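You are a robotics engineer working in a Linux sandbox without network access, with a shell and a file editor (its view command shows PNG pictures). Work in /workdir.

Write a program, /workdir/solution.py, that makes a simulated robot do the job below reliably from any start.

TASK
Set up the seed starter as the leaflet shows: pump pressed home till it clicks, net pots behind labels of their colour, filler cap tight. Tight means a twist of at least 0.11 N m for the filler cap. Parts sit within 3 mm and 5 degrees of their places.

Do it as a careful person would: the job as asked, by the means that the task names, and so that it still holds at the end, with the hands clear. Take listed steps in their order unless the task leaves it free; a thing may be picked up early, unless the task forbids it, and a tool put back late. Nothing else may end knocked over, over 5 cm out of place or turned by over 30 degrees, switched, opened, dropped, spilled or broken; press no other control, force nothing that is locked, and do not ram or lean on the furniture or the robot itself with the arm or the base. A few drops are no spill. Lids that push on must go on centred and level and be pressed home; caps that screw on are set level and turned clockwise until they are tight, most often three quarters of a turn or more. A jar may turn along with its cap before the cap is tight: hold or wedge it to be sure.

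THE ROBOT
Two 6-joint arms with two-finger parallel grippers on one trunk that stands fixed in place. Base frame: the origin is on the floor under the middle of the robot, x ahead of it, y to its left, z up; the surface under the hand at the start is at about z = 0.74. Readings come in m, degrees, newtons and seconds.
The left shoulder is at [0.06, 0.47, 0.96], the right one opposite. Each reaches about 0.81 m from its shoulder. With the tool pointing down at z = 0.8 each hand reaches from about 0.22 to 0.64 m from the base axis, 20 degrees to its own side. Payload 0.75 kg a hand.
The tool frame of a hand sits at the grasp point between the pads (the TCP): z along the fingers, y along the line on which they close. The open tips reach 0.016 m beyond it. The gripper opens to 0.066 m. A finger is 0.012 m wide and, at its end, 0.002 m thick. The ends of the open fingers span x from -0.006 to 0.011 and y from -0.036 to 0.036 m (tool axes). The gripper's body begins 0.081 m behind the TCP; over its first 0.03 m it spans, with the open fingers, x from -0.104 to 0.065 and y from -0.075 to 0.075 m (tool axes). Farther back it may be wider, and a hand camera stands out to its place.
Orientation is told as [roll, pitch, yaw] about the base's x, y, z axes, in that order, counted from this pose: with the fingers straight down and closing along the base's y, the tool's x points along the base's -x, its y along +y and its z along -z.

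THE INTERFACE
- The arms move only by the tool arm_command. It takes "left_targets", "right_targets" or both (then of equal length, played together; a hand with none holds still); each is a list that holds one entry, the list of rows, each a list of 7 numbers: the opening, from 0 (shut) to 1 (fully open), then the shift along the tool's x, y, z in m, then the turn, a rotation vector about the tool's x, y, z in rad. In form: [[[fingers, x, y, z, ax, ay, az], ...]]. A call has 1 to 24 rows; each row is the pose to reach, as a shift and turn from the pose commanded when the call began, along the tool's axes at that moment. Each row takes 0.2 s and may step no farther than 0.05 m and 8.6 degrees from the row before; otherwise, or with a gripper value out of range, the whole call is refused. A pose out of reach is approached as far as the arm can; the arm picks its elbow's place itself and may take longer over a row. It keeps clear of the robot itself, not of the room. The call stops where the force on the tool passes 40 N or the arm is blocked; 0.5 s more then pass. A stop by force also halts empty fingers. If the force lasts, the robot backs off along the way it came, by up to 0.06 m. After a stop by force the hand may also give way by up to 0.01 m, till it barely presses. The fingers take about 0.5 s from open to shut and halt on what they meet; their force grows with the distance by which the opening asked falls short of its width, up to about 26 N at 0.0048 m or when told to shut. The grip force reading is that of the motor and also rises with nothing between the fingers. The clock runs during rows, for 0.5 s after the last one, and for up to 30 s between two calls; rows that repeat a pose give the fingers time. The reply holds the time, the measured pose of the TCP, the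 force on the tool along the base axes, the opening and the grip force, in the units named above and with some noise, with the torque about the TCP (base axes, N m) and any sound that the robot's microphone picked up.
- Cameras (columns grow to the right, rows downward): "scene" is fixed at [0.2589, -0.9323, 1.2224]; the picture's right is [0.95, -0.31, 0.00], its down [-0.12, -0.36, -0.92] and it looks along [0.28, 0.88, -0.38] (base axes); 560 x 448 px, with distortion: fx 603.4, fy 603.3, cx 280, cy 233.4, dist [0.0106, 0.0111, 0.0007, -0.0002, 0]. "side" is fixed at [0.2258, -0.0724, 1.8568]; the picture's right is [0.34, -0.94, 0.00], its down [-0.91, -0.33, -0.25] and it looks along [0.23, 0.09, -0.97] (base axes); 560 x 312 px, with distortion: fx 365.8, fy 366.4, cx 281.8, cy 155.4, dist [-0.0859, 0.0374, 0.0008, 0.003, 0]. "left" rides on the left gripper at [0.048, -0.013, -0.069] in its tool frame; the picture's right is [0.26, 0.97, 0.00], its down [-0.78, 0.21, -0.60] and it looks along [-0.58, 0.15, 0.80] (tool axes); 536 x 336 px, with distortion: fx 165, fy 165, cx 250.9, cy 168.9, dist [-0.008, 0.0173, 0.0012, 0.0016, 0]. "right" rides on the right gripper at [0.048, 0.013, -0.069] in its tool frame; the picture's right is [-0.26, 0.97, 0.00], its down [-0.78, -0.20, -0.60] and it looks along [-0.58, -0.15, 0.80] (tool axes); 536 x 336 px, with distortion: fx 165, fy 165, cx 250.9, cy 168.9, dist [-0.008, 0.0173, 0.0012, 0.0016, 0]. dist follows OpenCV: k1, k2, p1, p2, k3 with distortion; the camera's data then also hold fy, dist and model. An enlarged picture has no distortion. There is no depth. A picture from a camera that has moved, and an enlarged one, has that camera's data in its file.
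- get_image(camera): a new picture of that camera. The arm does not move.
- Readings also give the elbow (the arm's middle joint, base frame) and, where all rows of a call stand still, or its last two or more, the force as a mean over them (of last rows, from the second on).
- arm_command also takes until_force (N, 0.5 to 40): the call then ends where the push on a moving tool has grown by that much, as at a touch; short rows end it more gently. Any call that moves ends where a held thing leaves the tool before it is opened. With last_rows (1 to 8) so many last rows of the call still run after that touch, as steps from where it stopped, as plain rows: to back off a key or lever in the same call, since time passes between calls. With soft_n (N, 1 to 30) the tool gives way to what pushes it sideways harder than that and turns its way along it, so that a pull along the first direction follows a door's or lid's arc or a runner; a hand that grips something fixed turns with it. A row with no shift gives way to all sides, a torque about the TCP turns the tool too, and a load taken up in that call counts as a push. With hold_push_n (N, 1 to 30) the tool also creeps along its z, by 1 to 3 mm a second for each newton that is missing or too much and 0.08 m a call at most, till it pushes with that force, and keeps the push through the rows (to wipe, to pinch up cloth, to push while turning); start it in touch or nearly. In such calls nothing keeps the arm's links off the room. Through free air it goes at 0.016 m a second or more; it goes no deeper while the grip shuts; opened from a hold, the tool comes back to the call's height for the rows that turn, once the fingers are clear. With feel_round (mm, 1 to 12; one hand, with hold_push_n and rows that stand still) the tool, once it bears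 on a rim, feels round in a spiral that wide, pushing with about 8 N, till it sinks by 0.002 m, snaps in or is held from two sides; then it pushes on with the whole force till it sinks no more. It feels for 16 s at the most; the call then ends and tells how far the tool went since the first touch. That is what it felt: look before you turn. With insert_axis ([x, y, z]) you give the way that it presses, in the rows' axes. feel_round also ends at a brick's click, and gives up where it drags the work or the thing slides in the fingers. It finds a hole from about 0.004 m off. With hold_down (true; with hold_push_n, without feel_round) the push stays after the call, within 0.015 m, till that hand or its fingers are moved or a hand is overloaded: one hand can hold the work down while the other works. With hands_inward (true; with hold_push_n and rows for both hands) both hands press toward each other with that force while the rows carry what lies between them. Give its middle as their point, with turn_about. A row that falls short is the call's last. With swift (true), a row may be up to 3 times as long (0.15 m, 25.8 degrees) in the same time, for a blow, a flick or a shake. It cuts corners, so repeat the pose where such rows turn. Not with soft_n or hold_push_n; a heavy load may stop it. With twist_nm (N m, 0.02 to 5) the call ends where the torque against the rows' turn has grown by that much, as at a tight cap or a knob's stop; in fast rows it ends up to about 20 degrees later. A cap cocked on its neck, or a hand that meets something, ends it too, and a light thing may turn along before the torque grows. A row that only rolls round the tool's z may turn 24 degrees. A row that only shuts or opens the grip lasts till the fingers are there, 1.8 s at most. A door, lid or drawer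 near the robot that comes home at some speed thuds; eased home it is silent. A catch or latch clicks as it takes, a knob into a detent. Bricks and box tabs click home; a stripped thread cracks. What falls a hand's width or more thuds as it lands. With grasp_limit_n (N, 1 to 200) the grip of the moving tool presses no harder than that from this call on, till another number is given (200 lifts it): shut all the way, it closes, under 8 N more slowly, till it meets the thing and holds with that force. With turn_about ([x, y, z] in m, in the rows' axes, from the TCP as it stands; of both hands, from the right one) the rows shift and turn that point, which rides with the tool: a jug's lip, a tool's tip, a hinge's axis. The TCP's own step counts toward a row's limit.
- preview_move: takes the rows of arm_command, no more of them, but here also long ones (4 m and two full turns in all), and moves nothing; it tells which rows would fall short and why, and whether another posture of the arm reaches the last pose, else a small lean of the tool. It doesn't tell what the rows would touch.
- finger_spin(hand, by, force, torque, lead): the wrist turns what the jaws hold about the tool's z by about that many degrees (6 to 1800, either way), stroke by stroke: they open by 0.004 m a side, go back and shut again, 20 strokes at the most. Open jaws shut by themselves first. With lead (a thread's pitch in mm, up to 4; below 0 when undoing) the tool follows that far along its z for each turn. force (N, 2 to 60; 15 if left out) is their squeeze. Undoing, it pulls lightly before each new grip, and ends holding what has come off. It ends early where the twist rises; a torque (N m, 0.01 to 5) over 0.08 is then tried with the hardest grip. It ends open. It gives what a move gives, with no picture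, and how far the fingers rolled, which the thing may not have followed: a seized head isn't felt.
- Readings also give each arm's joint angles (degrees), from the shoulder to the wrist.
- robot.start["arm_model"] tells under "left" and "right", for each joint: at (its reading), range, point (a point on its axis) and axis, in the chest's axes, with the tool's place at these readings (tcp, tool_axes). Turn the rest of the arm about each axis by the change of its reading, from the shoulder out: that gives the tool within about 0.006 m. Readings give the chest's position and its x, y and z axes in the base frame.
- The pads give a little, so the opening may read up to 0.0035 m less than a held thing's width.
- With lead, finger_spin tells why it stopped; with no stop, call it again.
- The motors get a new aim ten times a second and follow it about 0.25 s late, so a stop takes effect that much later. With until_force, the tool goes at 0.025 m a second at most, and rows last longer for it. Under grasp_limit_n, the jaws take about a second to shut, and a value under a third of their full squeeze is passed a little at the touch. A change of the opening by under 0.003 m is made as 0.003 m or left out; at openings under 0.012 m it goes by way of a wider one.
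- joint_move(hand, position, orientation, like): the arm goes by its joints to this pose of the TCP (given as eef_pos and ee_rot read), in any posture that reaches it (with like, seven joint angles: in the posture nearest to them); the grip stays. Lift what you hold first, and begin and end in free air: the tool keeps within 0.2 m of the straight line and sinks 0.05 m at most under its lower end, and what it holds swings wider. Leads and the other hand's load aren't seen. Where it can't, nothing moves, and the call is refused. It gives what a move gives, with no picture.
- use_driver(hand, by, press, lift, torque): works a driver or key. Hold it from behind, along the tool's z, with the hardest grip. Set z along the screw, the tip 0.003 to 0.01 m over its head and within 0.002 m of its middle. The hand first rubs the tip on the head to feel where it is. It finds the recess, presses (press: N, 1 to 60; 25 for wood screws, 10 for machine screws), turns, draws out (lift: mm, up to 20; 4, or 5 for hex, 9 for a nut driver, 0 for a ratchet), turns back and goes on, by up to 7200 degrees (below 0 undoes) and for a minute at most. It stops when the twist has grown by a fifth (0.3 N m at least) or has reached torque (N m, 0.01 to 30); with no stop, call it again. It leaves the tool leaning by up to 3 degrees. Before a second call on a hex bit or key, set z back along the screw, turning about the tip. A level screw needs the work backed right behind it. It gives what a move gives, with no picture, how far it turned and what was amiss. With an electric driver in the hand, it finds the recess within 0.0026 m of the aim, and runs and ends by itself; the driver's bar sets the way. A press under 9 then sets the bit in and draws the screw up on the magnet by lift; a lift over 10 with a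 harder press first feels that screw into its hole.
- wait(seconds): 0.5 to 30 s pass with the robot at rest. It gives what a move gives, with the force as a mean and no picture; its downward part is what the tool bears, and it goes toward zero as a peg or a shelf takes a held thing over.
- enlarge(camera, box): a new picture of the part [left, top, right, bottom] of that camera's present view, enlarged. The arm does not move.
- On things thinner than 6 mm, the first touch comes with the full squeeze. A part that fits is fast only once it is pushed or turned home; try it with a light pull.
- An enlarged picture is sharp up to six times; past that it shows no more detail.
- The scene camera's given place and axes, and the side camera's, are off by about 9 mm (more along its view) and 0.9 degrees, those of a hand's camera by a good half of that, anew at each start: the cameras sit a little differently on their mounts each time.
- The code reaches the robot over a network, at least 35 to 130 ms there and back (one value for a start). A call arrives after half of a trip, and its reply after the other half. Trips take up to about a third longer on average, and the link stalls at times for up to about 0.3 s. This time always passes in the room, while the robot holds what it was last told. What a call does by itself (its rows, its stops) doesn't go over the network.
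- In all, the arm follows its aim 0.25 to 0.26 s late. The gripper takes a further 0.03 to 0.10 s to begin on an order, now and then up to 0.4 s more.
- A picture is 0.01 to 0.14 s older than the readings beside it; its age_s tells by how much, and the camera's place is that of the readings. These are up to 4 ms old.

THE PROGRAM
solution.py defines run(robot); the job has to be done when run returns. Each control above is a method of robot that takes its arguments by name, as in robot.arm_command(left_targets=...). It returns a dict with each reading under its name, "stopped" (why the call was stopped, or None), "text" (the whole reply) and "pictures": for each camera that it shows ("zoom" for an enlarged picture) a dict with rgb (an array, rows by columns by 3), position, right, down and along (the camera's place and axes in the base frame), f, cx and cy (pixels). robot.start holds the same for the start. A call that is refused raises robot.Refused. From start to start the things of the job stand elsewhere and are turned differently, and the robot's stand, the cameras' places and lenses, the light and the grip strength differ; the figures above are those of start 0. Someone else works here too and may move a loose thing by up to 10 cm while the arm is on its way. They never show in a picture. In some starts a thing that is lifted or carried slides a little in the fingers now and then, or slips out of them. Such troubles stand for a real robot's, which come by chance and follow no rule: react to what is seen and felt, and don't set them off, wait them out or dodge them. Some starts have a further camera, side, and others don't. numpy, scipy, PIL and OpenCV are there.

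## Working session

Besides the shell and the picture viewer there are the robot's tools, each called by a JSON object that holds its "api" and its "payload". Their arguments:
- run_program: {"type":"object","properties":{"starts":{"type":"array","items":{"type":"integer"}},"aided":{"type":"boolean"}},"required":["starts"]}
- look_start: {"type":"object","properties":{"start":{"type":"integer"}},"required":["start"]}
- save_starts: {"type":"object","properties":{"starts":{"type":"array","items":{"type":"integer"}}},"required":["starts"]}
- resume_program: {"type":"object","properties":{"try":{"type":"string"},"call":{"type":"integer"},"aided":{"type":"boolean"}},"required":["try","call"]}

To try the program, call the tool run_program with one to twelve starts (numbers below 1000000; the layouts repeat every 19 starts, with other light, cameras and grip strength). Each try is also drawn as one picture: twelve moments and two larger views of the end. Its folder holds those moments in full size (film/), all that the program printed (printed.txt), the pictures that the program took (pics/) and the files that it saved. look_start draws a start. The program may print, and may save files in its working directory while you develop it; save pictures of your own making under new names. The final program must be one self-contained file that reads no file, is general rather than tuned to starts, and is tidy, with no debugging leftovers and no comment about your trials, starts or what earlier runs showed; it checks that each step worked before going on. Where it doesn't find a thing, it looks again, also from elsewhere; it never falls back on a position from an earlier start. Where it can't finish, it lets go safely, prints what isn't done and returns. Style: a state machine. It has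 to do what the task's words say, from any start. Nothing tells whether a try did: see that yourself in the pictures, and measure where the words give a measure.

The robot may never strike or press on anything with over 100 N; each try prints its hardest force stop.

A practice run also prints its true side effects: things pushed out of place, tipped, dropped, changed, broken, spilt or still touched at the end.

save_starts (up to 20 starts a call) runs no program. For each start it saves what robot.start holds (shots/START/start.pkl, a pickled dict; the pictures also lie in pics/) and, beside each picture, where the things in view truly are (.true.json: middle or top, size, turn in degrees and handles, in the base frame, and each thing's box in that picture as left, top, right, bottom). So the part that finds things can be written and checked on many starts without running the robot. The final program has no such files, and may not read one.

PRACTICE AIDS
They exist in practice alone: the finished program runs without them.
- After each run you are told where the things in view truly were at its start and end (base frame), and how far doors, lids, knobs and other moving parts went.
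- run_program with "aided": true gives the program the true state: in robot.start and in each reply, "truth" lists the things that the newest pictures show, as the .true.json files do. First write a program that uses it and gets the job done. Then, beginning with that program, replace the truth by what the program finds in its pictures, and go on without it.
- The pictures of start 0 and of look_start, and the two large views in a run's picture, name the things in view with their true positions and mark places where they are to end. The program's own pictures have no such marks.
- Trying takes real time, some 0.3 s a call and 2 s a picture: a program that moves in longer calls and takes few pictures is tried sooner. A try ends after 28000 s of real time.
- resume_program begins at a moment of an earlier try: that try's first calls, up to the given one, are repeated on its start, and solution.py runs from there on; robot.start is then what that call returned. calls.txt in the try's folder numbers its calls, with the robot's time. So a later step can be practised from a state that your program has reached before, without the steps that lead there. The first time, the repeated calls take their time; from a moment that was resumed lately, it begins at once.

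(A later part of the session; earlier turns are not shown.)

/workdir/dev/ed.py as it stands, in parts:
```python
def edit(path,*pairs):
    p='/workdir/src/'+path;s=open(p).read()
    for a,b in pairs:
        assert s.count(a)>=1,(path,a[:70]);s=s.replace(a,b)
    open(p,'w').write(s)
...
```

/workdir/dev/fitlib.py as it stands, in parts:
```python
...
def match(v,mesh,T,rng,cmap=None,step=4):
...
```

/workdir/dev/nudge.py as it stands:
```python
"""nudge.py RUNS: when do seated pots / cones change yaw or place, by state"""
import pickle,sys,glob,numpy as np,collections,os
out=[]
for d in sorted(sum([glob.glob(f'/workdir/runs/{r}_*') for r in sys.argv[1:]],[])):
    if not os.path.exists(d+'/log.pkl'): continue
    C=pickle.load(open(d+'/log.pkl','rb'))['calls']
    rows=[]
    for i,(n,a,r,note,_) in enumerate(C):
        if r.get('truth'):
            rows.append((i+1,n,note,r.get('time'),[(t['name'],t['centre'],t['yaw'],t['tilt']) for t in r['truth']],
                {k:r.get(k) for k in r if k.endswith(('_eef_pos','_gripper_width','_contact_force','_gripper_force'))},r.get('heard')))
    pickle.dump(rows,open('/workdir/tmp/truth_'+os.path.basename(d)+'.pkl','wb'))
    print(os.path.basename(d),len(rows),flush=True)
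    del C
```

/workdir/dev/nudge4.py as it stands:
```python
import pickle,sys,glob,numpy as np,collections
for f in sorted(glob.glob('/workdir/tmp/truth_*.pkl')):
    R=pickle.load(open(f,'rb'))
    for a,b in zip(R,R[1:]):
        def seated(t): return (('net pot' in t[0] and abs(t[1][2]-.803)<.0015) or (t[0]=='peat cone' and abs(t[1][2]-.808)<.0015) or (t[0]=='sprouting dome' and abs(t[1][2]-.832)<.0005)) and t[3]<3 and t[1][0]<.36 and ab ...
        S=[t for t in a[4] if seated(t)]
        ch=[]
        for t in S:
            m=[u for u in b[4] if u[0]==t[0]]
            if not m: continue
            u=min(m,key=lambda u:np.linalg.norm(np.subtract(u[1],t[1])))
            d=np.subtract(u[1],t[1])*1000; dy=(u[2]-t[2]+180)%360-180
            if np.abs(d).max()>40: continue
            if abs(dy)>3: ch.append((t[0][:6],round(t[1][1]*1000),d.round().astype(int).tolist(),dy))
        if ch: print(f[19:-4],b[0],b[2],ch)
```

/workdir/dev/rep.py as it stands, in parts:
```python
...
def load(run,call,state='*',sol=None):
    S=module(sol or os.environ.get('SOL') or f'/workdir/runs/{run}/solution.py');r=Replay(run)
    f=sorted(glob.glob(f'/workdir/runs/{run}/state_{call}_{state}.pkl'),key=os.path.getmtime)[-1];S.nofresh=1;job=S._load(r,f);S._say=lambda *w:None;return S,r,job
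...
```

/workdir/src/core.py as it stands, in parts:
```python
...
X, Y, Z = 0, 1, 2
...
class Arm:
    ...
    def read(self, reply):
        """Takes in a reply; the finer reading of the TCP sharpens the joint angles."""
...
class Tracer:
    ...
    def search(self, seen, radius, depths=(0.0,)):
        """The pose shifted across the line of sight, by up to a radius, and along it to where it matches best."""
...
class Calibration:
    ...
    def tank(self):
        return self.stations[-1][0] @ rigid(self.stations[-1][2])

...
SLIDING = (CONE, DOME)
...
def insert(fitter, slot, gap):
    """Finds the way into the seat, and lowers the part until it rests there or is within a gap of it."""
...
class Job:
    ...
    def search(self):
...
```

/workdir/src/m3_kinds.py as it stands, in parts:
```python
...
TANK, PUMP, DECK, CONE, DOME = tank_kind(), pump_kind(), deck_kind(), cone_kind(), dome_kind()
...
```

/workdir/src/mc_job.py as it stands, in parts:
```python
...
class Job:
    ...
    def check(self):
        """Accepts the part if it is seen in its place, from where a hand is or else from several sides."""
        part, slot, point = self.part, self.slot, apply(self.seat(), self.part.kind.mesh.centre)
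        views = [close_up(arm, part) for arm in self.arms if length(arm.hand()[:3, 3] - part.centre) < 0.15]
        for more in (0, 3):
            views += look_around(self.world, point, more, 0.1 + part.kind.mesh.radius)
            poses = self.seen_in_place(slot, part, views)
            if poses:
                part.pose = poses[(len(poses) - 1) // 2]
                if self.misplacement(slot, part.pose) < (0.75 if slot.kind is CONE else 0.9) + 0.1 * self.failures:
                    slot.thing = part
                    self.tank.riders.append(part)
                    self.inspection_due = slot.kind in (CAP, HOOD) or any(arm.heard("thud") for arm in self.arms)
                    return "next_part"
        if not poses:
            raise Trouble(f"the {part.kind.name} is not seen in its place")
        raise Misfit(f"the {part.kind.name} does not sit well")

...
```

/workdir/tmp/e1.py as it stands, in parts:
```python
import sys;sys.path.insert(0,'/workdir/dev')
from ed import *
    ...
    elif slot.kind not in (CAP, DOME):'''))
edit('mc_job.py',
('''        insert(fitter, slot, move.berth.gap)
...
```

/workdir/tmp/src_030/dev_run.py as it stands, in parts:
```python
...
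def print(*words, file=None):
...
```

{"api": "run_program", "payload": {"starts": [165,221,190,191,194,196,200,204], "aided": true}}

```text
start 165: the program ran to its end; ended at 1646 s after 1190 calls; force stops 0; side effects: none; picture: runs/032_start165/film.png
truly, at the start (base frame, m): seed starter tank middle [0.629, -0.063, 0.791], turned -93.0 degrees; grow deck middle [0.413, -0.022, 0.756], turned 171.0 degrees; green net pot middle [0.51, 0.215, 0.77], turned -90.0 degrees; peat cone middle [0.512, 0.057, 0.772], turned -126.0 degrees; sprouting dome middle [0.341, -0.248, 0.759], turned -97.0 degrees; purple net pot middle [0.51, 0.29, 0.77], turned -90.0 degrees; peat cone middle [0.677, 0.285, 0.772], turned -119.0 degrees; sprouting dome middle [0.468, -0.289, 0.767], turned 157.0 degrees; orange net pot middle [0.51, 0.14, 0.77], turned -90.0 degrees; peat cone middle [0.604, 0.318, 0.772], turned 68.0 degrees; sprouting dome middle [0.261, -0.306, 0.759], turned -126.0 degrees; lamp post middle [0.525, -0.22, 0.819], turned -90.0 degrees; lamp hood middle [0.621, -0.336, 0.759], turned -88.0 degrees; water pump middle [0.422, 0.137, 0.763], turned 79.0 degrees; filler cap middle [0.435, 0.225, 0.756], turned -90.0 degrees; green potting mat middle [0.545, -0.04, 0.751], turned -90.0 degrees
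truly, at the end (base frame, m): seed starter tank middle [0.282, 0.005, 0.783], turned -88.0 degrees; grow deck middle [0.261, 0.005, 0.804], turned 92.0 degrees; green net pot middle [0.259, 0.068, 0.803], turned -141.0 degrees; peat cone middle [0.259, 0.069, 0.808], turned 67.0 degrees; sprouting dome middle [0.26, 0.068, 0.832], turned -57.0 degrees; purple net pot middle [0.261, 0.006, 0.803], turned -105.0 degrees; peat cone middle [0.677, 0.285, 0.772], turned -119.0 degrees; sprouting dome middle [0.468, -0.289, 0.767], turned 157.0 degrees; orange net pot middle [0.51, 0.14, 0.77], turned -90.0 degrees; peat cone middle [0.604, 0.318, 0.772], turned 68.0 degrees; sprouting dome middle [0.261, -0.306, 0.759], turned -126.0 degrees; lamp post middle [0.525, -0.22, 0.819], turned -90.0 degrees; lamp hood middle [0.62, -0.336, 0.759], turned -88.0 degrees; water pump middle [0.333, 0.199, 0.755], turned -90.0 degrees; filler cap middle [0.435, 0.225, 0.756], turned -90.0 degrees; green potting mat middle [0.544, -0.04, 0.751], turned -90.0 degrees

start 221: the program ran to its end; ended at 1738 s after 1321 calls; force stops 0; side effects: none; picture: runs/032_start221/film.png
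truly, at the start (base frame, m): seed starter tank middle [0.577, -0.04, 0.791], turned -90.0 degrees; grow deck middle [0.336, 0.046, 0.753], turned 167.0 degrees; green net pot middle [0.51, 0.215, 0.77], turned -90.0 degrees; peat cone middle [0.568, 0.159, 0.772], turned -14.0 degrees; sprouting dome middle [0.31, -0.202, 0.759], turned -53.0 degrees; purple net pot middle [0.51, 0.29, 0.77], turned -90.0 degrees; peat cone middle [0.623, 0.223, 0.772], turned 54.0 degrees; sprouting dome middle [0.354, -0.301, 0.759], turned 39.0 degrees; orange net pot middle [0.51, 0.14, 0.77], turned -90.0 degrees; peat cone middle [0.63, 0.315, 0.772], turned 140.0 degrees; sprouting dome middle [0.463, -0.232, 0.767], turned -120.0 degrees; lamp post middle [0.525, -0.22, 0.819], turned -90.0 degrees; lamp hood middle [0.685, -0.338, 0.759], turned -6.0 degrees; water pump middle [0.418, 0.141, 0.763], turned 6.0 degrees; filler cap middle [0.435, 0.225, 0.756], turned -90.0 degrees; green potting mat middle [0.545, -0.04, 0.751], turned -90.0 degrees
truly, at the end (base frame, m): seed starter tank middle [0.323, -0.015, 0.783], turned -88.0 degrees; grow deck middle [0.3, -0.015, 0.804], turned 91.0 degrees; green net pot middle [0.3, 0.049, 0.803], turned 4.0 degrees; peat cone middle [0.3, 0.049, 0.808], turned -130.0 degrees; sprouting dome middle [0.299, 0.049, 0.832], turned -43.0 degrees; purple net pot middle [0.3, -0.014, 0.803], turned -72.0 degrees; peat cone middle [0.623, 0.223, 0.772], turned 54.0 degrees; sprouting dome middle [0.354, -0.301, 0.759], turned 39.0 degrees; orange net pot middle [0.51, 0.14, 0.77], turned -90.0 degrees; peat cone middle [0.63, 0.315, 0.772], turned 140.0 degrees; sprouting dome middle [0.463, -0.232, 0.767], turned -120.0 degrees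; lamp post middle [0.525, -0.22, 0.819], turned -90.0 degrees; lamp hood middle [0.684, -0.338, 0.759], turned -6.0 degrees; water pump middle [0.418, 0.144, 0.763], turned 83.0 degrees; filler cap middle [0.435, 0.225, 0.756], turned -90.0 degrees; green potting mat middle [0.545, -0.04, 0.751], turned -90.0 degrees

start 190: the program ran to its end; ended at 1520 s after 1145 calls; force stops 0; side effects: none; picture: runs/032_start190/film.png
truly, at the start (base frame, m): seed starter tank middle [0.577, -0.04, 0.791], turned -90.0 degrees; grow deck middle [0.44, -0.04, 0.756], turned -90.0 degrees; green net pot middle [0.51, 0.215, 0.77], turned -90.0 degrees; peat cone middle [0.66, 0.12, 0.772], turned -111.0 degrees; sprouting dome middle [0.255, -0.226, 0.759], turned -157.0 degrees; purple net pot middle [0.498, 0.295, 0.77], turned -123.0 degrees; peat cone middle [0.456, 0.362, 0.764], turned 35.0 degrees; sprouting dome middle [0.297, -0.129, 0.759], turned -33.0 degrees; orange net pot middle [0.504, 0.156, 0.77], turned -5.0 degrees; peat cone middle [0.585, 0.327, 0.772], turned 133.0 degrees; sprouting dome middle [0.468, -0.262, 0.767], turned -84.0 degrees; lamp post middle [0.525, -0.22, 0.819], turned -90.0 degrees; lamp hood middle [0.589, -0.38, 0.759], turned 72.0 degrees; water pump middle [0.435, 0.135, 0.771], turned -90.0 degrees; filler cap middle [0.435, 0.225, 0.756], turned -90.0 degrees; green potting mat middle [0.545, -0.04, 0.751], turned -90.0 degrees
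truly, at the end (base frame, m): seed starter tank middle [0.304, -0.003, 0.783], turned -90.0 degrees; grow deck middle [0.281, -0.002, 0.804], turned 89.0 degrees; green net pot middle [0.282, 0.061, 0.803], turned -178.0 degrees; peat cone middle [0.66, 0.12, 0.772], turned -112.0 degrees; sprouting dome middle [0.281, 0.061, 0.832], turned -144.0 degrees; purple net pot middle [0.28, -0.001, 0.803], turned -139.0 degrees; peat cone middle [0.281, 0.062, 0.808], turned 126.0 degrees; sprouting dome middle [0.439, -0.359, 0.767], turned -52.0 degrees; orange net pot middle [0.504, 0.156, 0.77], turned -5.0 degrees; peat cone middle [0.585, 0.327, 0.772], turned 133.0 degrees; sprouting dome middle [0.468, -0.262, 0.767], turned -84.0 degrees; lamp post middle [0.525, -0.22, 0.819], turned -90.0 degrees; lamp hood middle [0.589, -0.38, 0.759], turned 72.0 degrees; water pump middle [0.435, 0.135, 0.771], turned -90.0 degrees; filler cap middle [0.435, 0.225, 0.756], turned -90.0 degrees; green potting mat middle [0.544, -0.04, 0.751], turned -90.0 degrees

start 191: the program ran to its end; ended at 1407 s after 990 calls; force stops 0; side effects: none; picture: runs/032_start191/film.png
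truly, at the start (base frame, m): seed starter tank middle [0.576, 0.053, 0.791], turned -90.0 degrees; grow deck middle [0.439, 0.054, 0.756], turned -90.0 degrees; green net pot middle [0.522, 0.302, 0.77], turned -153.0 degrees; peat cone middle [0.561, 0.248, 0.772], turned -89.0 degrees; sprouting dome middle [0.257, 0.025, 0.759], turned -117.0 degrees; purple net pot middle [0.51, 0.384, 0.77], turned -90.0 degrees; peat cone middle [0.635, 0.326, 0.772], turned -122.0 degrees; sprouting dome middle [0.469, -0.139, 0.767], turned -63.0 degrees; orange net pot middle [0.509, 0.234, 0.77], turned -90.0 degrees; peat cone middle [0.668, 0.406, 0.772], turned -166.0 degrees; sprouting dome middle [0.447, -0.242, 0.767], turned -171.0 degrees; lamp post middle [0.523, -0.126, 0.819], turned -90.0 degrees; lamp hood middle [0.577, -0.321, 0.759], turned -85.0 degrees; water pump middle [0.434, 0.229, 0.771], turned -90.0 degrees; filler cap middle [0.435, 0.319, 0.756], turned -90.0 degrees; green potting mat middle [0.544, 0.053, 0.751], turned -90.0 degrees
truly, at the end (base frame, m): seed starter tank middle [0.31, -0.003, 0.783], turned -92.0 degrees; grow deck middle [0.287, -0.002, 0.804], turned 88.0 degrees; green net pot middle [0.29, 0.064, 0.803], turned -41.0 degrees; peat cone middle [0.289, 0.065, 0.808], turned 164.0 degrees; sprouting dome middle [0.359, -0.28, 0.759], turned -68.0 degrees; purple net pot middle [0.287, -0.002, 0.803], turned -78.0 degrees; peat cone middle [0.634, 0.326, 0.772], turned -122.0 degrees; sprouting dome middle [0.29, 0.064, 0.832], turned -24.0 degrees; orange net pot middle [0.509, 0.234, 0.77], turned -90.0 degrees; peat cone middle [0.667, 0.406, 0.772], turned -166.0 degrees; sprouting dome middle [0.447, -0.242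, 0.767], turned -171.0 degrees; lamp post middle [0.522, -0.126, 0.819], turned -90.0 degrees; lamp hood middle [0.576, -0.321, 0.759], turned -85.0 degrees; water pump middle [0.434, 0.229, 0.771], turned -90.0 degrees; filler cap middle [0.434, 0.319, 0.756], turned -90.0 degrees; green potting mat middle [0.542, 0.053, 0.751], turned -90.0 degrees

start 194: the program ran to its end; ended at 1523 s after 1152 calls; force stops 0; side effects: none; picture: runs/032_start194/film.png
truly, at the start (base frame, m): seed starter tank middle [0.573, 0.012, 0.791], turned -90.0 degrees; grow deck middle [0.436, 0.013, 0.756], turned -90.0 degrees; green net pot middle [0.507, 0.267, 0.77], turned -90.0 degrees; peat cone middle [0.686, 0.225, 0.772], turned 92.0 degrees; sprouting dome middle [0.304, 0.037, 0.759], turned 78.0 degrees; purple net pot middle [0.502, 0.378, 0.77], turned -127.0 degrees; peat cone middle [0.622, 0.368, 0.772], turned -170.0 degrees; sprouting dome middle [0.411, -0.219, 0.767], turned -92.0 degrees; orange net pot middle [0.507, 0.192, 0.77], turned -90.0 degrees; peat cone middle [0.623, 0.317, 0.772], turned 21.0 degrees; sprouting dome middle [0.435, -0.358, 0.767], turned -100.0 degrees; lamp post middle [0.52, -0.168, 0.819], turned -90.0 degrees; lamp hood middle [0.601, -0.362, 0.759], turned -52.0 degrees; water pump middle [0.432, 0.188, 0.771], turned -90.0 degrees; filler cap middle [0.412, 0.294, 0.756], turned -108.0 degrees; green potting mat middle [0.541, 0.012, 0.751], turned -90.0 degrees
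truly, at the end (base frame, m): seed starter tank middle [0.302, -0.005, 0.783], turned -91.0 degrees; grow deck middle [0.28, -0.004, 0.804], turned 89.0 degrees; green net pot middle [0.28, 0.06, 0.803], turned -27.0 degrees; peat cone middle [0.685, 0.225, 0.772], turned 92.0 degrees; sprouting dome middle [0.279, 0.06, 0.832], turned 171.0 degrees; purple net pot middle [0.279, -0.003, 0.803], turned -176.0 degrees; peat cone middle [0.621, 0.368, 0.772], turned -170.0 degrees; sprouting dome middle [0.41, -0.219, 0.767], turned -92.0 degrees; orange net pot middle [0.506, 0.192, 0.77], turned -90.0 degrees; peat cone middle [0.279, 0.061, 0.808], turned 94.0 degrees; sprouting dome middle [0.435, -0.358, 0.767], turned -100.0 degrees; lamp post middle [0.519, -0.168, 0.819], turned -90.0 degrees; lamp hood middle [0.6, -0.362, 0.759], turned -52.0 degrees; water pump middle [0.431, 0.188, 0.771], turned -90.0 degrees; filler cap middle [0.411, 0.294, 0.756], turned -108.0 degrees; green potting mat middle [0.539, 0.012, 0.751], turned -90.0 degrees

start 196: the program ran to its end; ended at 1427 s after 1044 calls; force stops 0; side effects: none; picture: runs/032_start196/film.png
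truly, at the start (base frame, m): seed starter tank middle [0.577, 0.06, 0.791], turned -90.0 degrees; grow deck middle [0.44, 0.06, 0.756], turned -90.0 degrees; green net pot middle [0.51, 0.315, 0.77], turned -90.0 degrees; peat cone middle [0.688, 0.247, 0.772], turned -161.0 degrees; sprouting dome middle [0.332, 0.008, 0.759], turned 4.0 degrees; purple net pot middle [0.51, 0.39, 0.77], turned -90.0 degrees; peat cone middle [0.619, 0.301, 0.772], turned 80.0 degrees; sprouting dome middle [0.44, -0.2, 0.767], turned -90.0 degrees; orange net pot middle [0.51, 0.24, 0.77], turned -90.0 degrees; peat cone middle [0.65, 0.428, 0.772], turned 87.0 degrees; sprouting dome middle [0.24, -0.045, 0.759], turned 87.0 degrees; lamp post middle [0.525, -0.12, 0.819], turned -90.0 degrees; lamp hood middle [0.418, -0.357, 0.757], turned -144.0 degrees; water pump middle [0.443, 0.262, 0.763], turned 131.0 degrees; filler cap middle [0.435, 0.325, 0.756], turned -90.0 degrees; green potting mat middle [0.545, 0.06, 0.751], turned -90.0 degrees
truly, at the end (base frame, m): seed starter tank middle [0.287, -0.001, 0.783], turned -91.0 degrees; grow deck middle [0.264, 0.0, 0.804], turned 89.0 degrees; green net pot middle [0.265, 0.064, 0.803], turned 38.0 degrees; peat cone middle [0.688, 0.247, 0.772], turned -161.0 degrees; sprouting dome middle [0.264, 0.065, 0.832], turned 166.0 degrees; purple net pot middle [0.264, 0.0, 0.803], turned -168.0 degrees; peat cone middle [0.265, 0.065, 0.808], turned -31.0 degrees; sprouting dome middle [0.44, -0.2, 0.767], turned -90.0 degrees; orange net pot middle [0.51, 0.24, 0.77], turned -90.0 degrees; peat cone middle [0.65, 0.428, 0.772], turned 87.0 degrees; sprouting dome middle [0.543, -0.212, 0.767], turned 9.0 degrees;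 lamp post middle [0.525, -0.12, 0.819], turned -90.0 degrees; lamp hood middle [0.418, -0.357, 0.757], turned -144.0 degrees; water pump middle [0.443, 0.262, 0.763], turned 131.0 degrees; filler cap middle [0.435, 0.325, 0.756], turned -90.0 degrees; green potting mat middle [0.545, 0.06, 0.751], turned -90.0 degrees

start 200: the program ran to its end; ended at 1380 s after 1076 calls; force stops 0; side effects: none; picture: runs/032_start200/film.png
truly, at the start (base frame, m): seed starter tank middle [0.577, 0.01, 0.791], turned -90.0 degrees; grow deck middle [0.381, 0.041, 0.755], turned 111.0 degrees; green net pot middle [0.51, 0.265, 0.77], turned -90.0 degrees; peat cone middle [0.601, 0.227, 0.772], turned -178.0 degrees; sprouting dome middle [0.355, -0.142, 0.759], turned 168.0 degrees; purple net pot middle [0.51, 0.34, 0.77], turned -90.0 degrees; peat cone middle [0.581, 0.374, 0.772], turned -14.0 degrees; sprouting dome middle [0.452, -0.111, 0.767], turned -170.0 degrees; orange net pot middle [0.521, 0.199, 0.77], turned 145.0 degrees; peat cone middle [0.728, 0.281, 0.752], turned 79.0 degrees; sprouting dome middle [0.277, -0.274, 0.759], turned 122.0 degrees; lamp post middle [0.525, -0.17, 0.819], turned -90.0 degrees; lamp hood middle [0.582, -0.335, 0.759], turned 177.0 degrees; water pump middle [0.455, 0.187, 0.763], turned 68.0 degrees; filler cap middle [0.435, 0.275, 0.756], turned -90.0 degrees; green potting mat middle [0.545, 0.01, 0.751], turned -90.0 degrees
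truly, at the end (base frame, m): seed starter tank middle [0.314, 0.005, 0.783], turned -89.0 degrees; grow deck middle [0.292, 0.005, 0.804], turned 91.0 degrees; green net pot middle [0.29, 0.07, 0.803], turned -27.0 degrees; peat cone middle [0.289, 0.071, 0.808], turned -110.0 degrees; sprouting dome middle [0.425, -0.257, 0.767], turned -110.0 degrees; purple net pot middle [0.292, 0.005, 0.803], turned 165.0 degrees; peat cone middle [0.581, 0.374, 0.772], turned -14.0 degrees; sprouting dome middle [0.29, 0.07, 0.832], turned -42.0 degrees; orange net pot middle [0.521, 0.199, 0.77], turned 145.0 degrees; peat cone middle [0.728, 0.281, 0.752], turned 79.0 degrees; sprouting dome middle [0.277, -0.274, 0.759], turned 122.0 degrees; lamp post middle [0.525, -0.17, 0.819], turned -90.0 degrees; lamp hood middle [0.582, -0.335, 0.759], turned 177.0 degrees; water pump middle [0.455, 0.187, 0.763], turned 54.0 degrees; filler cap middle [0.435, 0.275, 0.756], turned -90.0 degrees; green potting mat middle [0.545, 0.01, 0.751], turned -90.0 degrees

start 204: the program ran to its end; ended at 1441 s after 1078 calls; force stops 0; side effects: none; picture: runs/032_start204/film.png
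truly, at the start (base frame, m): seed starter tank middle [0.554, 0.039, 0.791], turned 158.0 degrees; grow deck middle [0.326, 0.154, 0.748], turned -93.0 degrees; green net pot middle [0.574, 0.268, 0.77], turned 57.0 degrees; peat cone middle [0.579, -0.105, 0.772], turned 11.0 degrees; sprouting dome middle [0.504, -0.118, 0.767], turned 22.0 degrees; purple net pot middle [0.56, 0.34, 0.77], turned -90.0 degrees; peat cone middle [0.596, 0.412, 0.764], turned -149.0 degrees; sprouting dome middle [0.373, -0.329, 0.759], turned -77.0 degrees; orange net pot middle [0.56, 0.19, 0.77], turned -90.0 degrees; peat cone middle [0.679, 0.366, 0.772], turned 141.0 degrees; sprouting dome middle [0.272, -0.156, 0.759], turned -129.0 degrees; lamp post middle [0.575, -0.17, 0.819], turned -90.0 degrees; lamp hood middle [0.534, -0.325, 0.759], turned 96.0 degrees; water pump middle [0.485, 0.185, 0.771], turned -90.0 degrees; filler cap middle [0.485, 0.275, 0.756], turned -90.0 degrees; green potting mat middle [0.595, 0.01, 0.751], turned -90.0 degrees
truly, at the end (base frame, m): seed starter tank middle [0.308, 0.012, 0.783], turned 89.0 degrees; grow deck middle [0.329, 0.011, 0.804], turned -91.0 degrees; green net pot middle [0.328, -0.054, 0.803], turned -38.0 degrees; peat cone middle [0.328, -0.055, 0.808], turned 92.0 degrees; sprouting dome middle [0.502, -0.117, 0.767], turned 23.0 degrees; purple net pot middle [0.329, 0.01, 0.803], turned 114.0 degrees; peat cone middle [0.596, 0.412, 0.764], turned -149.0 degrees; sprouting dome middle [0.373, -0.329, 0.759], turned -77.0 degrees; orange net pot middle [0.557, 0.191, 0.77], turned -90.0 degrees; peat cone middle [0.676, 0.367, 0.772], turned 141.0 degrees; sprouting dome middle [0.329, -0.054, 0.832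], turned 173.0 degrees; lamp post middle [0.573, -0.169, 0.819], turned -90.0 degrees; lamp hood middle [0.532, -0.324, 0.759], turned 96.0 degrees; water pump middle [0.482, 0.186, 0.771], turned -90.0 degrees; filler cap middle [0.482, 0.276, 0.756], turned -90.0 degrees; green potting mat middle [0.592, 0.011, 0.751], turned -90.0 degrees
```

```bash
cd /workdir; for r in runs/032_*; do echo $r $(grep -E "^(END|POT)" $r/trace.txt | cut -c1-200); grep -E "TROUBLE" $r/trace.txt | cut -c1-120 | sort | uniq -c; done; cat runs/032_*/trace.txt | grep -E "^C[0-9]" | python3 -c "
import sys,re,collections,math,ast
B=collections.defaultdict(lambda:[0,0]);Z=collections.Counter()
for l in sys.stdin:
    m=re.search(r'fails (\d+) extra ([\d.]+) \| before (.*) \| after (.*) -> (\w+)',l)
    if not m: print(l.strip());continue
    b=ast.literal_eval(m[3]);a=ast.literal_eval(m[4]);ok=a[0][2]<1 and a[1]<2
    if int(m[1])%2==0:
        k=round(math.hypot(*b[0][:2]),1);B[k][0]+=1;B[k][1]+=ok;Z[b[0][2]]+=1
    if not ok or m[5]!='next_part' or int(m[1]): print(l.strip())
print(sorted(B.items()));print(sorted(Z.items()))
"
```

```text
runs/032_start165 END after 22 cycles
      5   TROUBLE check: the dome does not sit well
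      1   TROUBLE pick: the pump is not where it was
runs/032_start190 END after 22 cycles
      7   TROUBLE check: the dome does not sit well
runs/032_start191 END after 22 cycles
      3   TROUBLE check: the dome does not sit well
runs/032_start194 END after 22 cycles
      5   TROUBLE check: the dome does not sit well
      1   TROUBLE pick: the deck is not where it was
runs/032_start196 END after 22 cycles
      3   TROUBLE check: the dome does not sit well
      1   TROUBLE pick: the fingers met something on their way to a grip
runs/032_start200 END after 22 cycles
      2   TROUBLE check: the dome does not sit well
      1   TROUBLE pick: the dome is not where it was
runs/032_start204 END after 22 cycles
      6   TROUBLE check: the dome does not sit well
runs/032_start221 END after 22 cycles
      9   TROUBLE check: the dome does not sit well
C1 #473 fails 0 extra 1.1 | before ([-1, -1, 14], 1, 0) | after ([1, 0, 0], 0, 0) -> retry
C1 #504 fails 1 extra 0.5 | before ([0, -1, 7], 1, 0) | after ([0, -1, 0], 0, 0) -> next_part
C4 #578 fails 0 extra 0.0 | before ([0, -2, 13], 1, 0) | after ([0, 1, 0], 0, 0) -> retry
C4 #610 fails 1 extra 0.0 | before ([-1, -1, 6], 2, 0) | after ([0, 0, 0], 0, 0) -> next_part
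C6 #672 fails 0 extra 0.0 | before ([1, -2, 14], 1, 0) | after ([0, 1, 0], 0, 0) -> retry
C6 #704 fails 1 extra 0.0 | before ([0, -1, 7], 1, 0) | after ([0, -1, 0], 0, 0) -> next_part
C9 #783 fails 0 extra 1.1 | before ([0, -2, 14], 1, 0) | after ([0, 1, 0], 0, 0) -> retry
C9 #821 fails 1 extra 1.0 | before ([0, -1, 7], 1, 0) | after ([0, 0, 0], 0, 0) -> next_part
C20 #1123 fails 0 extra 0.0 | before ([-1, -1, 13], 1, 0) | after ([-1, 1, 0], 0, 0) -> retry
C20 #1158 fails 1 extra 0.0 | before ([0, -1, 7], 1, 0) | after ([0, -1, 0], 0, 0) -> next_part
C5 #460 fails 0 extra 1.4 | before ([-1, -1, 15], 1, 0) | after ([0, 1, 0], 0, 0) -> retry
C5 #496 fails 1 extra 1.4 | before ([0, -2, 6], 5, 0) | after ([0, 1, 0], 0, 0) -> next_part
C9 #608 fails 0 extra 1.3 | before ([-1, -1, 14], 1, 0) | after ([0, 1, 0], 0, 0) -> retry
C9 #644 fails 1 extra 1.2 | before ([0, -1, 6], 1, 0) | after ([0, 0, 0], 0, 0) -> next_part
C14 #766 fails 0 extra 0.0 | before ([-1, -2, 14], 1, 0) | after ([0, 1, 0], 0, 0) -> retry
C14 #803 fails 1 extra 0.0 | before ([0, -1, 7], 1, 0) | after ([0, -1, 0], 0, 0) -> next_part
C17 #877 fails 0 extra 1.3 | before ([2, -1, 14], 2, 0) | after ([-1, 1, 0], 0, 0) -> retry
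C17 #915 fails 1 extra 1.5 | before ([1, -1, 7], 4, 0) | after ([0, 1, 0], 0, 0) -> retry
C17 #954 fails 2 extra 0.0 | before ([0, -1, 14], 1, 0) | after ([0, 1, 0], 0, 0) -> next_part
C19 #1008 fails 0 extra 0.8 | before ([1, -1, 13], 1, 0) | after ([1, 1, 0], 0, 0) -> retry
C19 #1043 fails 1 extra 0.8 | before ([0, 0, 6], 1, 0) | after ([0, 0, 0], 0, 0) -> next_part
C20 #1068 fails 0 extra 0.0 | before ([1, -1, 14], 2, 0) | after ([0, 1, 0], 0, 0) -> retry
C20 #1107 fails 1 extra 0.0 | before ([0, -1, 8], 2, 0) | after ([0, -1, 0], 0, 0) -> next_part
C4 #445 fails 0 extra 0.0 | before ([-2, -2, 14], 1, 0) | after ([1, 0, 0], 0, 0) -> retry
C4 #480 fails 1 extra 0.0 | before ([-1, -1, 8], 3, 0) | after ([0, 1, 0], 0, 0) -> next_part
C14 #736 fails 0 extra 0.0 | before ([1, -3, 14], 1, 0) | after ([0, 0, 0], 0, 0) -> retry
C14 #769 fails 1 extra 0.0 | before ([0, 0, 5], 1, 0) | after ([0, 0, 0], 0, 0) -> next_part
C18 #867 fails 0 extra 0.0 | before ([0, -3, 14], 1, 0) | after ([0, 1, 0], 0, 0) -> retry
C18 #899 fails 1 extra 0.0 | before ([0, -1, 7], 2, 0) | after ([0, 0, 0], 0, 0) -> next_part
C3 #466 fails 0 extra 0.7 | before ([0, 0, 14], 1, 0) | after ([-1, 0, 0], 0, 0) -> retry
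C3 #505 fails 1 extra 1.3 | before ([0, -2, 6], 5, 0) | after ([0, 1, 0], 0, 0) -> next_part
C7 #631 fails 0 extra 1.6 | before ([3, -3, 14], 1, 0) | after ([0, 0, 0], 0, 0) -> retry
C7 #667 fails 1 extra 0.0 | before ([1, 0, 6], 1, 0) | after ([1, 0, 0], 0, 0) -> next_part
C10 #745 fails 0 extra 0.0 | before ([2, -2, 13], 1, 0) | after ([0, 0, 0], 0, 0) -> retry
C10 #780 fails 1 extra 0.0 | before ([0, -1, 5], 1, 0) | after ([0, -1, 0], 0, 0) -> next_part
C14 #880 fails 0 extra 0.0 | before ([1, -2, 14], 1, 0) | after ([0, 1, 0], 0, 0) -> retry
C14 #915 fails 1 extra 0.0 | before ([1, 0, 6], 1, 0) | after ([1, 0, 0], 0, 0) -> next_part
C19 #1050 fails 0 extra 1.4 | before ([2, -3, 15], 2, 0) | after ([0, 0, 0], 0, 0) -> retry
C19 #1088 fails 1 extra 0.9 | before ([1, 0, 6], 0, 0) | after ([1, 0, 0], 0, 0) -> next_part
C12 #707 fails 0 extra 0.0 | before ([0, -2, 14], 1, 0) | after ([0, 1, 0], 0, 0) -> retry
C12 #743 fails 1 extra 0.0 | before ([-1, 0, 7], 1, 0) | after ([0, 0, 0], 0, 0) -> next_part
C17 #864 fails 0 extra 0.8 | before ([2, -3, 13], 1, 0) | after ([0, 1, 0], 0, 0) -> retry
C17 #901 fails 1 extra 0.5 | before ([1, -2, 6], 6, 0) | after ([0, 0, 0], 0, 0) -> next_part
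C18 #928 fails 0 extra 0.0 | before ([1, -1, 14], 1, 0) | after ([0, 1, 0], 0, 0) -> retry
C18 #961 fails 1 extra 0.0 | before ([0, 0, 6], 1, 0) | after ([0, -1, 0], 0, 0) -> next_part
C11 #720 fails 0 extra 1.0 | before ([1, -2, 13], 1, 0) | after ([0, 1, 0], 0, 0) -> retry
C11 #756 fails 1 extra 1.5 | before ([1, -1, 5], 4, 0) | after ([-1, 0, 0], 0, 0) -> next_part
C15 #868 fails 0 extra 0.2 | before ([0, -1, 14], 1, 0) | after ([0, 1, 0], 0, 0) -> retry
C15 #903 fails 1 extra 1.3 | before ([0, -1, 6], 1, 0) | after ([0, -1, 0], 0, 0) -> next_part
C7 #491 fails 0 extra 1.6 | before ([-3, 4, 14], 1, 0) | after ([-1, -1, 0], 0, 0) -> retry
C7 #532 fails 1 extra 0.0 | before ([1, 1, 7], 1, 0) | after ([1, 0, 0], 0, 0) -> next_part
C10 #602 fails 0 extra 0.0 | before ([0, 1, 14], 1, 0) | after ([0, -1, 0], 0, 0) -> retry
C10 #638 fails 1 extra 0.0 | before ([-1, 2, 7], 4, 0) | after ([0, -1, 0], 0, 0) -> next_part
C12 #692 fails 0 extra 0.0 | before ([0, 3, 14], 1, 0) | after ([0, 0, 0], 0, 0) -> retry
C12 #725 fails 1 extra 0.0 | before ([1, 0, 5], 1, 0) | after ([1, 1, 0], 0, 0) -> next_part
C15 #798 fails 0 extra 0.1 | before ([1, 2, 14], 1, 0) | after ([0, -1, 0], 0, 0) -> retry
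C15 #833 fails 1 extra 1.5 | before ([1, 1, 8], 4, 0) | after ([0, 0, 0], 0, 0) -> next_part
C16 #859 fails 0 extra 0.0 | before ([0, 1, 14], 1, 0) | after ([0, -1, 0], 0, 0) -> retry
C16 #892 fails 1 extra 0.0 | before ([0, 0, 4], 1, 0) | after ([0, -1, 0], 0, 0) -> next_part
C19 #971 fails 0 extra 1.1 | before ([2, 1, 14], 1, 0) | after ([-1, 0, 0], 0, 0) -> retry
C19 #1006 fails 1 extra 1.1 | before ([1, 0, 7], 2, 0) | after ([1, 0, 0], 0, 0) -> next_part
C3 #411 fails 0 extra 1.1 | before ([2, -1, 14], 1, 0) | after ([-1, 1, 0], 0, 0) -> retry
C3 #444 fails 1 extra 0.6 | before ([-1, 0, 4], 0, 0) | after ([-1, 0, 0], 0, 0) -> next_part
C4 #469 fails 0 extra 0.0 | before ([2, -2, 14], 1, 0) | after ([1, 1, 0], 0, 0) -> retry
C4 #507 fails 1 extra 0.0 | before ([0, 0, 9], 1, 0) | after ([0, 0, 0], 0, 0) -> next_part
C7 #593 fails 0 extra 1.2 | before ([0, -3, 14], 1, 0) | after ([-1, 1, 0], 0, 0) -> retry
C7 #634 fails 1 extra 0.5 | before ([0, -1, 5], 0, 0) | after ([0, -1, 0], 0, 0) -> next_part
C11 #771 fails 0 extra 0.1 | before ([3, -2, 14], 1, 0) | after ([0, 0, 0], 0, 0) -> retry
C11 #807 fails 1 extra 0.9 | before ([0, -3, 6], 7, 0) | after ([0, 0, 0], 0, 0) -> next_part
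C12 #838 fails 0 extra 0.0 | before ([2, -2, 14], 0, 0) | after ([0, 0, 0], 0, 0) -> retry
C12 #877 fails 1 extra 0.0 | before ([2, -2, 6], 3, 0) | after ([1, 0, 0], 0, 0) -> next_part
C16 #1008 fails 0 extra 0.0 | before ([2, -1, 14], 0, 0) | after ([0, 0, 0], 0, 0) -> retry
C16 #1046 fails 1 extra 0.0 | before ([1, 0, 8], 2, 0) | after ([0, 1, 0], 0, 0) -> next_part
C18 #1108 fails 0 extra 0.0 | before ([1, -1, 14], 1, 0) | after ([0, 1, 0], 0, 0) -> retry
C18 #1146 fails 1 extra 0.0 | before ([0, 0, 6], 1, 0) | after ([-1, 0, 0], 0, 0) -> next_part
C20 #1194 fails 0 extra 0.0 | before ([1, -1, 14], 0, 0) | after ([-1, 1, 0], 0, 0) -> retry
C20 #1231 fails 1 extra 0.0 | before ([0, -2, 7], 2, 0) | after ([0, -1, 0], 0, 0) -> next_part
C21 #1271 fails 0 extra 0.2 | before ([1, -2, 14], 1, 0) | after ([1, 1, 0], 0, 0) -> retry
C21 #1309 fails 1 extra 1.3 | before ([-1, -2, 7], 3, 0) | after ([-1, 0, 0], 0, 0) -> next_part
[(0.0, [10, 10]), (1.0, [38, 38]), (1.4, [36, 36]), (2.0, [21, 21]), (2.2, [37, 37]), (2.8, [9, 9]), (3.0, [12, 12]), (3.2, [5, 5]), (3.6, [5, 5]), (4.2, [2, 2]), (4.5, [1, 1]), (5.0, [1, 1])]
[(13, 32), (14, 129), (15, 16)]
```

```bash
cd /workdir; mkdir -p tmp/oldtruth; mv tmp/truth_*.pkl tmp/oldtruth/; dev/L dev/nudge.py 032 | tr '\n' ';'; dev/L dev/nudge4.py | cut -c1-200 | awk '{print $3,$4}' | sort | uniq -c; dev/L dev/nudge4.py | grep -E "purple" | cut -c1-200; grep -h HUNG runs/032_*/trace.txt | awk '{print $3}' | sort -n | uniq -c
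```

```text
032_start165 1190;032_start190 1145;032_start191 990;032_start194 1152;032_start196 1044;032_start200 1076;032_start204 1078;032_start221 1321;      8 pick dome
032_start190 663 pick dome [('green ', 62, [1, 1, 0], 6.0), ('purple', -2, [0, 0, 0], 29.0), ('peat c', 63, [2, 1, 0], 29.0)]
      3 2
     13 3
     23 4
     22 5
     32 6
     16 7
     23 8
     15 9
     25 10
      3 11
      1 12
      1 13
```

```bash
cd /workdir; cat > tmp/q3.py <<'E'
import pickle,sys,glob,numpy as np,re,collections
rows=[]
for d in sorted(glob.glob('/workdir/runs/032_*')):
    R={r[0]:r for r in pickle.load(open('/workdir/tmp/truth_'+d.split('/')[-1]+'.pkl','rb'))}
    L=open(d+'/trace.txt').read().split('\n');call=0;sights=[];fit=0
    for l in L:
        m=re.match(r'#(\d+) t\d+ (\w+)',l)
        if m:
            call=int(m[1]);sights=[]
            if m[2]=='fit': fit=call
        m=re.search(r'sight #\d+ dome m([\d.]+) s\S+ t\S+ \[(.*?)\]',l)
        if m: sights.append([float(x) for x in m[2].split()])
        m=re.match(r'C(\d+) #\d+ fails (\d+) extra ([\d.]+).*-> (\w+)',l)
        if m:
            def off(call,name):
                T=R[call][4];tank=[t for t in T if t[0]=='seed starter tank'][0];y=np.radians(tank[2])
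                M=np.array([[np.cos(y),np.sin(y)],[-np.sin(y),np.cos(y)]])
                P=[M@(np.subtract(t[1],tank[1])[:2]*1000)-[0 if name=='deck' else -64,-22] for t in T if name in t[0]]
                return min(P,key=np.linalg.norm)
            rows.append((d[-3:],int(m[1]),int(m[2]),float(m[3]),m[4],off(call,'dome'),off(call,'net pot'),off(call,'deck'),off(fit,'net pot'),off(call,'peat'),np.array(sights[1][:2])))
for name,sel in (('drop ok',lambda r:r[2]%2==0 and r[4]=='next_part'),('drop rej',lambda r:r[2]%2==0 and r[4]!='next_part'),('held',lambda r:r[2]%2==1),('drop noextra',lambda r:r[2]%2==0 and r[3]==0),('first',lambda r:r[1]==0)):
    S=[r for r in rows if sel(r)];print(name,len(S))
    for k,n in ((5,'dome'),(6,'pot'),(7,'deck'),(8,'pot before'),(9,'cone'),(10,'seen(base)')):
        X=np.array([r[k] for r in S]);N=np.linalg.norm(X,axis=1)
        print('   ',n,X.mean(0).round(2),X.std(0).round(2),'norm mean %.2f p90 %.2f max %.2f'%(N.mean(),np.percentile(N,90),N.max()))
for r in rows[:30]: print(r[:5],*[np.round(x,1) for x in r[5:]])
E
dev/L tmp/q3.py
```

```text
drop ok 138
    dome [-1.17 -0.01] [1.24 1.19] norm mean 1.95 p90 2.82 max 3.49
    pot [-1.1  -0.04] [0.98 0.99] norm mean 1.66 p90 2.54 max 2.67
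    deck [-0.51 -0.16] [0.75 0.72] norm mean 1.08 p90 1.60 max 2.24
    pot before [-0.99 -0.08] [1.04 1.02] norm mean 1.63 p90 2.59 max 3.16
    cone [-1.8  -0.48] [1.23 1.  ] norm mean 2.24 p90 3.37 max 4.47
    seen(base) [-0.05  0.95] [1.06 1.51] norm mean 1.97 p90 2.72 max 3.07
drop rej 39
    dome [-2.46 -0.5 ] [0.52 1.38] norm mean 2.89 p90 3.33 max 3.61
    pot [-1.76 -0.53] [0.29 1.21] norm mean 2.18 p90 2.67 max 3.19
    deck [-0.77 -0.34] [0.37 0.86] norm mean 1.21 p90 1.45 max 2.24
    pot before [-1.79 -0.56] [0.35 1.21] norm mean 2.21 p90 2.69 max 3.19
    cone [-2.53 -0.79] [0.84 1.06] norm mean 2.84 p90 3.83 max 4.12
    seen(base) [-0.89  1.79] [1.17 2.09] norm mean 3.11 p90 3.54 max 3.67
held 39
    dome [-0.5  -0.13] [1.03 0.72] norm mean 1.16 p90 1.86 max 3.16
    pot [-0.6  -0.05] [0.71 0.8 ] norm mean 1.10 p90 1.97 max 2.24
    deck [-0.77 -0.31] [0.28 0.82] norm mean 1.16 p90 1.41 max 2.24
    pot before [-1.81 -0.48] [0.39 1.21] norm mean 2.23 p90 2.67 max 3.16
    cone [-1.6  -0.49] [0.92 0.99] norm mean 1.99 p90 2.92 max 4.47
    seen(base) [-0.04  0.49] [0.71 1.14] norm mean 1.18 p90 2.20 max 3.71
drop noextra 91
    dome [-1.45 -0.11] [1.28 1.23] norm mean 2.17 p90 2.91 max 3.50
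    pot [-1.26 -0.15] [0.93 1.1 ] norm mean 1.82 p90 2.59 max 3.19
    deck [-0.55 -0.17] [0.7  0.76] norm mean 1.10 p90 1.60 max 2.24
    pot before [-1.22 -0.21] [1.03 1.13] norm mean 1.84 p90 2.67 max 3.19
    cone [-1.95 -0.56] [1.27 1.04] norm mean 2.38 p90 3.73 max 4.47
    seen(base) [-0.18  1.1 ] [1.18 1.76] norm mean 2.28 p90 3.13 max 3.67
first 8
    dome [-0.02  0.74] [1.47 0.7 ] norm mean 1.68 p90 2.41 max 2.53
    pot [0.24 0.61] [1.08 0.76] norm mean 1.38 p90 1.81 max 2.23
    deck [0.25 0.23] [0.83 0.43] norm mean 0.84 p90 1.59 max 1.62
    pot before [0.36 0.61] [0.9  0.76] norm mean 1.26 p90 1.81 max 2.23
    cone [0.23 0.12] [0.59 0.63] norm mean 0.74 p90 1.40 max 1.46
    seen(base) [ 0.95 -0.51] [0.64 1.33] norm mean 1.80 p90 2.04 max 2.12
('165', 0, 0, 0.0, 'next_part') [-0.7  2.2] [0.3 2.2] [1.3 0.9] [0.3 2.2] [-0.8  1.2] [2.  0.2]
('165', 1, 0, 1.1, 'retry') [-1.7  2.3] [-1.8  1.3] [-0.7  1. ] [-1.8  1.3] [-1.8  0.3] [2.1 2.1]
('165', 1, 1, 0.5, 'next_part') [0.2 0.2] [-0.8  0.2] [-0.7  1. ] [-1.8  1.3] [-1.8  0.3] [-0.1 -0.1]
('165', 2, 0, 0.0, 'next_part') [0.2 0.2] [-0.8  0.2] [-0.7  1. ] [-0.8  0.2] [-1.8  0.3] [-0.2  0.5]
('165', 3, 0, 0.9, 'next_part') [-1.8  0.3] [-1.8  0.3] [-0.7  1. ] [-0.8  0.2] [-2.8  0.3] [-0.2  1.7]
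('165', 4, 0, 0.0, 'retry') [-2.8  0.3] [-1.8  0.3] [-0.8  0. ] [-1.8  0.3] [-2.8  0.3] [-0.3  3. ]
('165', 4, 1, 0.0, 'next_part') [0.2 0.2] [0.2 0.2] [-0.8  0. ] [-1.8  0.3] [-0.8 -0.8] [-0.1 -0.5]
('165', 5, 0, 1.0, 'next_part') [-1.9 -1.7] [-1.8 -0.7] [-0.8 -1. ] [-1.8 -0.7] [-2.8 -0.7] [-2.3  1.7]
('165', 6, 0, 0.0, 'retry') [-2.8 -0.7] [-1.8 -0.7] [-0.8 -1. ] [-1.8 -0.7] [-3.8 -0.6] [-1.   2.6]
('165', 6, 1, 0.0, 'next_part') [0.2 0.2] [-0.8  0.2] [-0.8  0. ] [-1.8  0.3] [-1.8  0.3] [-0.  -0.2]
('165', 7, 0, 0.4, 'next_part') [-1.8  0.3] [-1.8  0.3] [-0.8  0. ] [-0.8  0.2] [-2.8  0.3] [0.  1.7]
('165', 8, 0, 0.0, 'next_part') [-2.8  0.3] [-1.8  0.3] [-0.8  0. ] [-1.8  0.3] [-2.8  0.3] [-1.1  2.5]
('165', 9, 0, 1.1, 'retry') [-2.8  1.3] [-1.8  1.3] [-0.7  1. ] [-1.8  1.3] [-3.8  0.4] [0.3 3.2]
('165', 9, 1, 1.0, 'next_part') [0.2 1.2] [0.2 1.2] [-0.7  1. ] [-1.8  1.3] [-1.8  1.3] [ 0.5 -0.2]
('165', 10, 0, 0.0, 'next_part') [-1.8  1.3] [-1.8  0.3] [-0.7  1. ] [-1.8  0.3] [-2.8  0.3] [0.4 2.2]
('165', 11, 0, 1.0, 'next_part') [-2.8  0.3] [-1.8  0.3] [-0.8  0. ] [-1.8  0.3] [-3.8 -0.6] [0.  2.1]
('165', 12, 0, 0.0, 'next_part') [-2.8  0.3] [-1.8  0.3] [-0.7  1. ] [-1.8  0.3] [-3.8  0.4] [-0.9  2.4]
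('165', 13, 0, 0.5, 'next_part') [-2.8  0.3] [-1.8  0.3] [-0.8  0. ] [-1.8  0.3] [-2.8  0.3] [-0.3  2.7]
('165', 14, 0, 0.0, 'next_part') [-1.8  0.3] [-1.8  0.3] [-0.8  0. ] [-1.8  0.3] [-1.8 -0.7] [-0.5  1.7]
('165', 15, 0, 0.1, 'next_part') [-2.8  0.3] [-1.8  0.3] [-0.8  0. ] [-1.8  0.3] [-1.8  0.3] [-0.6  2.3]
('165', 16, 0, 0.0, 'next_part') [-0.7  2.2] [-1.8  1.3] [-0.8  0. ] [-1.8  0.3] [-1.8  0.3] [1.6 1.1]
('165', 17, 0, 0.9, 'next_part') [-1.8  1.3] [-1.8  1.3] [-0.7  1. ] [-1.8  1.3] [-1.8  0.3] [0.7 1.9]
('165', 18, 0, 0.0, 'next_part') [-1.8  1.3] [-1.8  1.3] [-0.7  1. ] [-1.8  1.3] [-1.8  1.3] [0.8 1.8]
('165', 19, 0, 1.4, 'next_part') [-2.8  1.3] [-1.8  1.3] [-0.7  1. ] [-1.7  2.3] [-2.8  1.3] [0.9 2.6]
('165', 20, 0, 0.0, 'retry') [-2.8  0.3] [-1.8  1.3] [-0.7  1. ] [-1.8  1.3] [-2.8  0.3] [0.2 2.9]
('165', 20, 1, 0.0, 'next_part') [1.2 1.2] [0.2 1.2] [-0.7  1. ] [-1.8  1.3] [-0.8  1.2] [ 0.6 -1. ]
('165', 21, 0, 0.8, 'next_part') [0.3 2.2] [0.2 1.2] [-0.7  1. ] [0.2 1.2] [-0.8  1.2] [1.6 0.5]
('190', 0, 0, 0.0, 'next_part') [-2.  1.] [-1.  1.] [-1.  0.] [-1.  1.] [0. 0.] [0.5 1.6]
('190', 1, 0, 0.9, 'next_part') [-2.  2.] [-2.  1.] [-2.  0.] [-2.  1.] [-3.  0.] [0.9 1.7]
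('190', 2, 0, 0.0, 'next_part') [-2.  1.] [-2.  1.] [-2.  0.] [-2.  1.] [-3.  0.] [1.  1.7]
```

```bash
cd /workdir
python3 - <<'E'
import sys;sys.path.insert(0,'/workdir/dev')
from ed import *
edit('mc_job.py',("(0.75 if slot.kind is CONE else 0.9)","(0.8 if slot.kind in SLIDING else 0.9)"))
E
for r in runs/02[2-9]_* runs/03*; do f=$r/trace.txt; [ -f $f ] || f=$r/printed.txt; n=$(grep -c "left the tool" $f); [ $n -gt 0 ] && echo $r $(grep "left the tool" $f | cut -c1-70); done; echo; cat runs/026_*/printed.txt runs/030_*/printed.txt | sort | uniq -c | sort -rn | cut -c1-150; for r in runs/027_* runs/028_* runs/029_*; do grep TROUBLE $r/trace.txt; done | cut -c1-110 | sort | uniq -c | sort -rn
```

```text
runs/022_start44 TROUBLE carry: the left arm was stopped on its way: stopped in row 2
runs/023_start57 TROUBLE carry: the right arm was stopped on its way: stopped in row
runs/023_start59 TROUBLE carry: the left arm was stopped on its way: stopped in row 1
runs/023_start61 TROUBLE pick: the right hand was stopped: stopped in row 6 (right ha TROUBLE carry: the right arm was stopped on its way: stopped in row
runs/023_start68 TROUBLE carry: the left arm was stopped on its way: stopped in row 6
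runs/023_start71 TROUBLE carry: the left arm was stopped on its way: stopped in row 1
runs/023_start72 TROUBLE carry: the left arm was stopped on its way: stopped in row 5
runs/027_start162 TROUBLE pick: the left hand was stopped: stopped in row 6 (left hand
runs/028_start173 TROUBLE survey_table: the right arm was stopped on its way: stopped
runs/031_start190 TROUBLE pick: the right hand was stopped: stopped in row 6 (right ha

     15 The seed starter is set up.
      7 plan: no way to move the green net pot
      5 check: the peat cone does not sit well
      2 plan: no way to move the peat cone
      2 fit: the tank is not where it was
      2 check: the green net pot is not seen in its place
      1 pick: the pump is not where it was
      1 pick: the peat cone is not seen in the fingers
      1 pick: the lamp hood is not where it was
      1 pick: the fingers shut to 28 mm instead of 24
      1 pick: the fingers met something on their way to a grip
      1 pick: the dome is not where it was
      1 pick: the deck is not where it was
      1 inspect: no longer in place: peat cone, peat cone, peat cone, purple net pot, green net pot
      1 check: the dome is not seen in its place
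      1 Not fitted: green net pot, purple net pot, peat cone, peat cone, peat cone, dome, dome, dome, filler cap, lamp post, lamp hood
     53   TROUBLE find_tank: the tank was not found
     17   TROUBLE The seed starter is set up.
     11   TROUBLE find_tank: the tank was not seen well enough
     10   TROUBLE read_labels: the labels could not be read
      8   TROUBLE (late recover test)
      6   TROUBLE inspect: no longer in place: lamp post
      6   TROUBLE check: the peat cone does not sit well
      6   TROUBLE Not fitted: lamp post
      4   TROUBLE carry: the lamp hood is not seen in the fingers
      3   TROUBLE fit: the tank is not where it was
      2   TROUBLE pick: the fingers shut to 0 mm instead of 40
      2   TROUBLE pick: the dome is not where it was
      2   TROUBLE fit: the lamp post does not go in
      2   TROUBLE check: the dome does not sit well
      1   TROUBLE survey_table: the right arm was stopped on its way: stopped in row 7 (right hand): the held thing le
      1   TROUBLE search: the lamp post was not found
      1   TROUBLE pull_tank: the tank is not where it was
      1   TROUBLE plan: no way to move the peat cone
      1   TROUBLE pick: the purple net pot is not seen in the fingers
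      1   TROUBLE pick: the peat cone is not where it was
      1   TROUBLE pick: the left hand was stopped: stopped in row 6 (left hand): the held thing left the tool; the com
      1   TROUBLE pick: the lamp hood is not where it was
      1   TROUBLE pick: the deck is not where it was
      1   TROUBLE pick: no free way for the right arm
      1   TROUBLE Not fitted: any part
```

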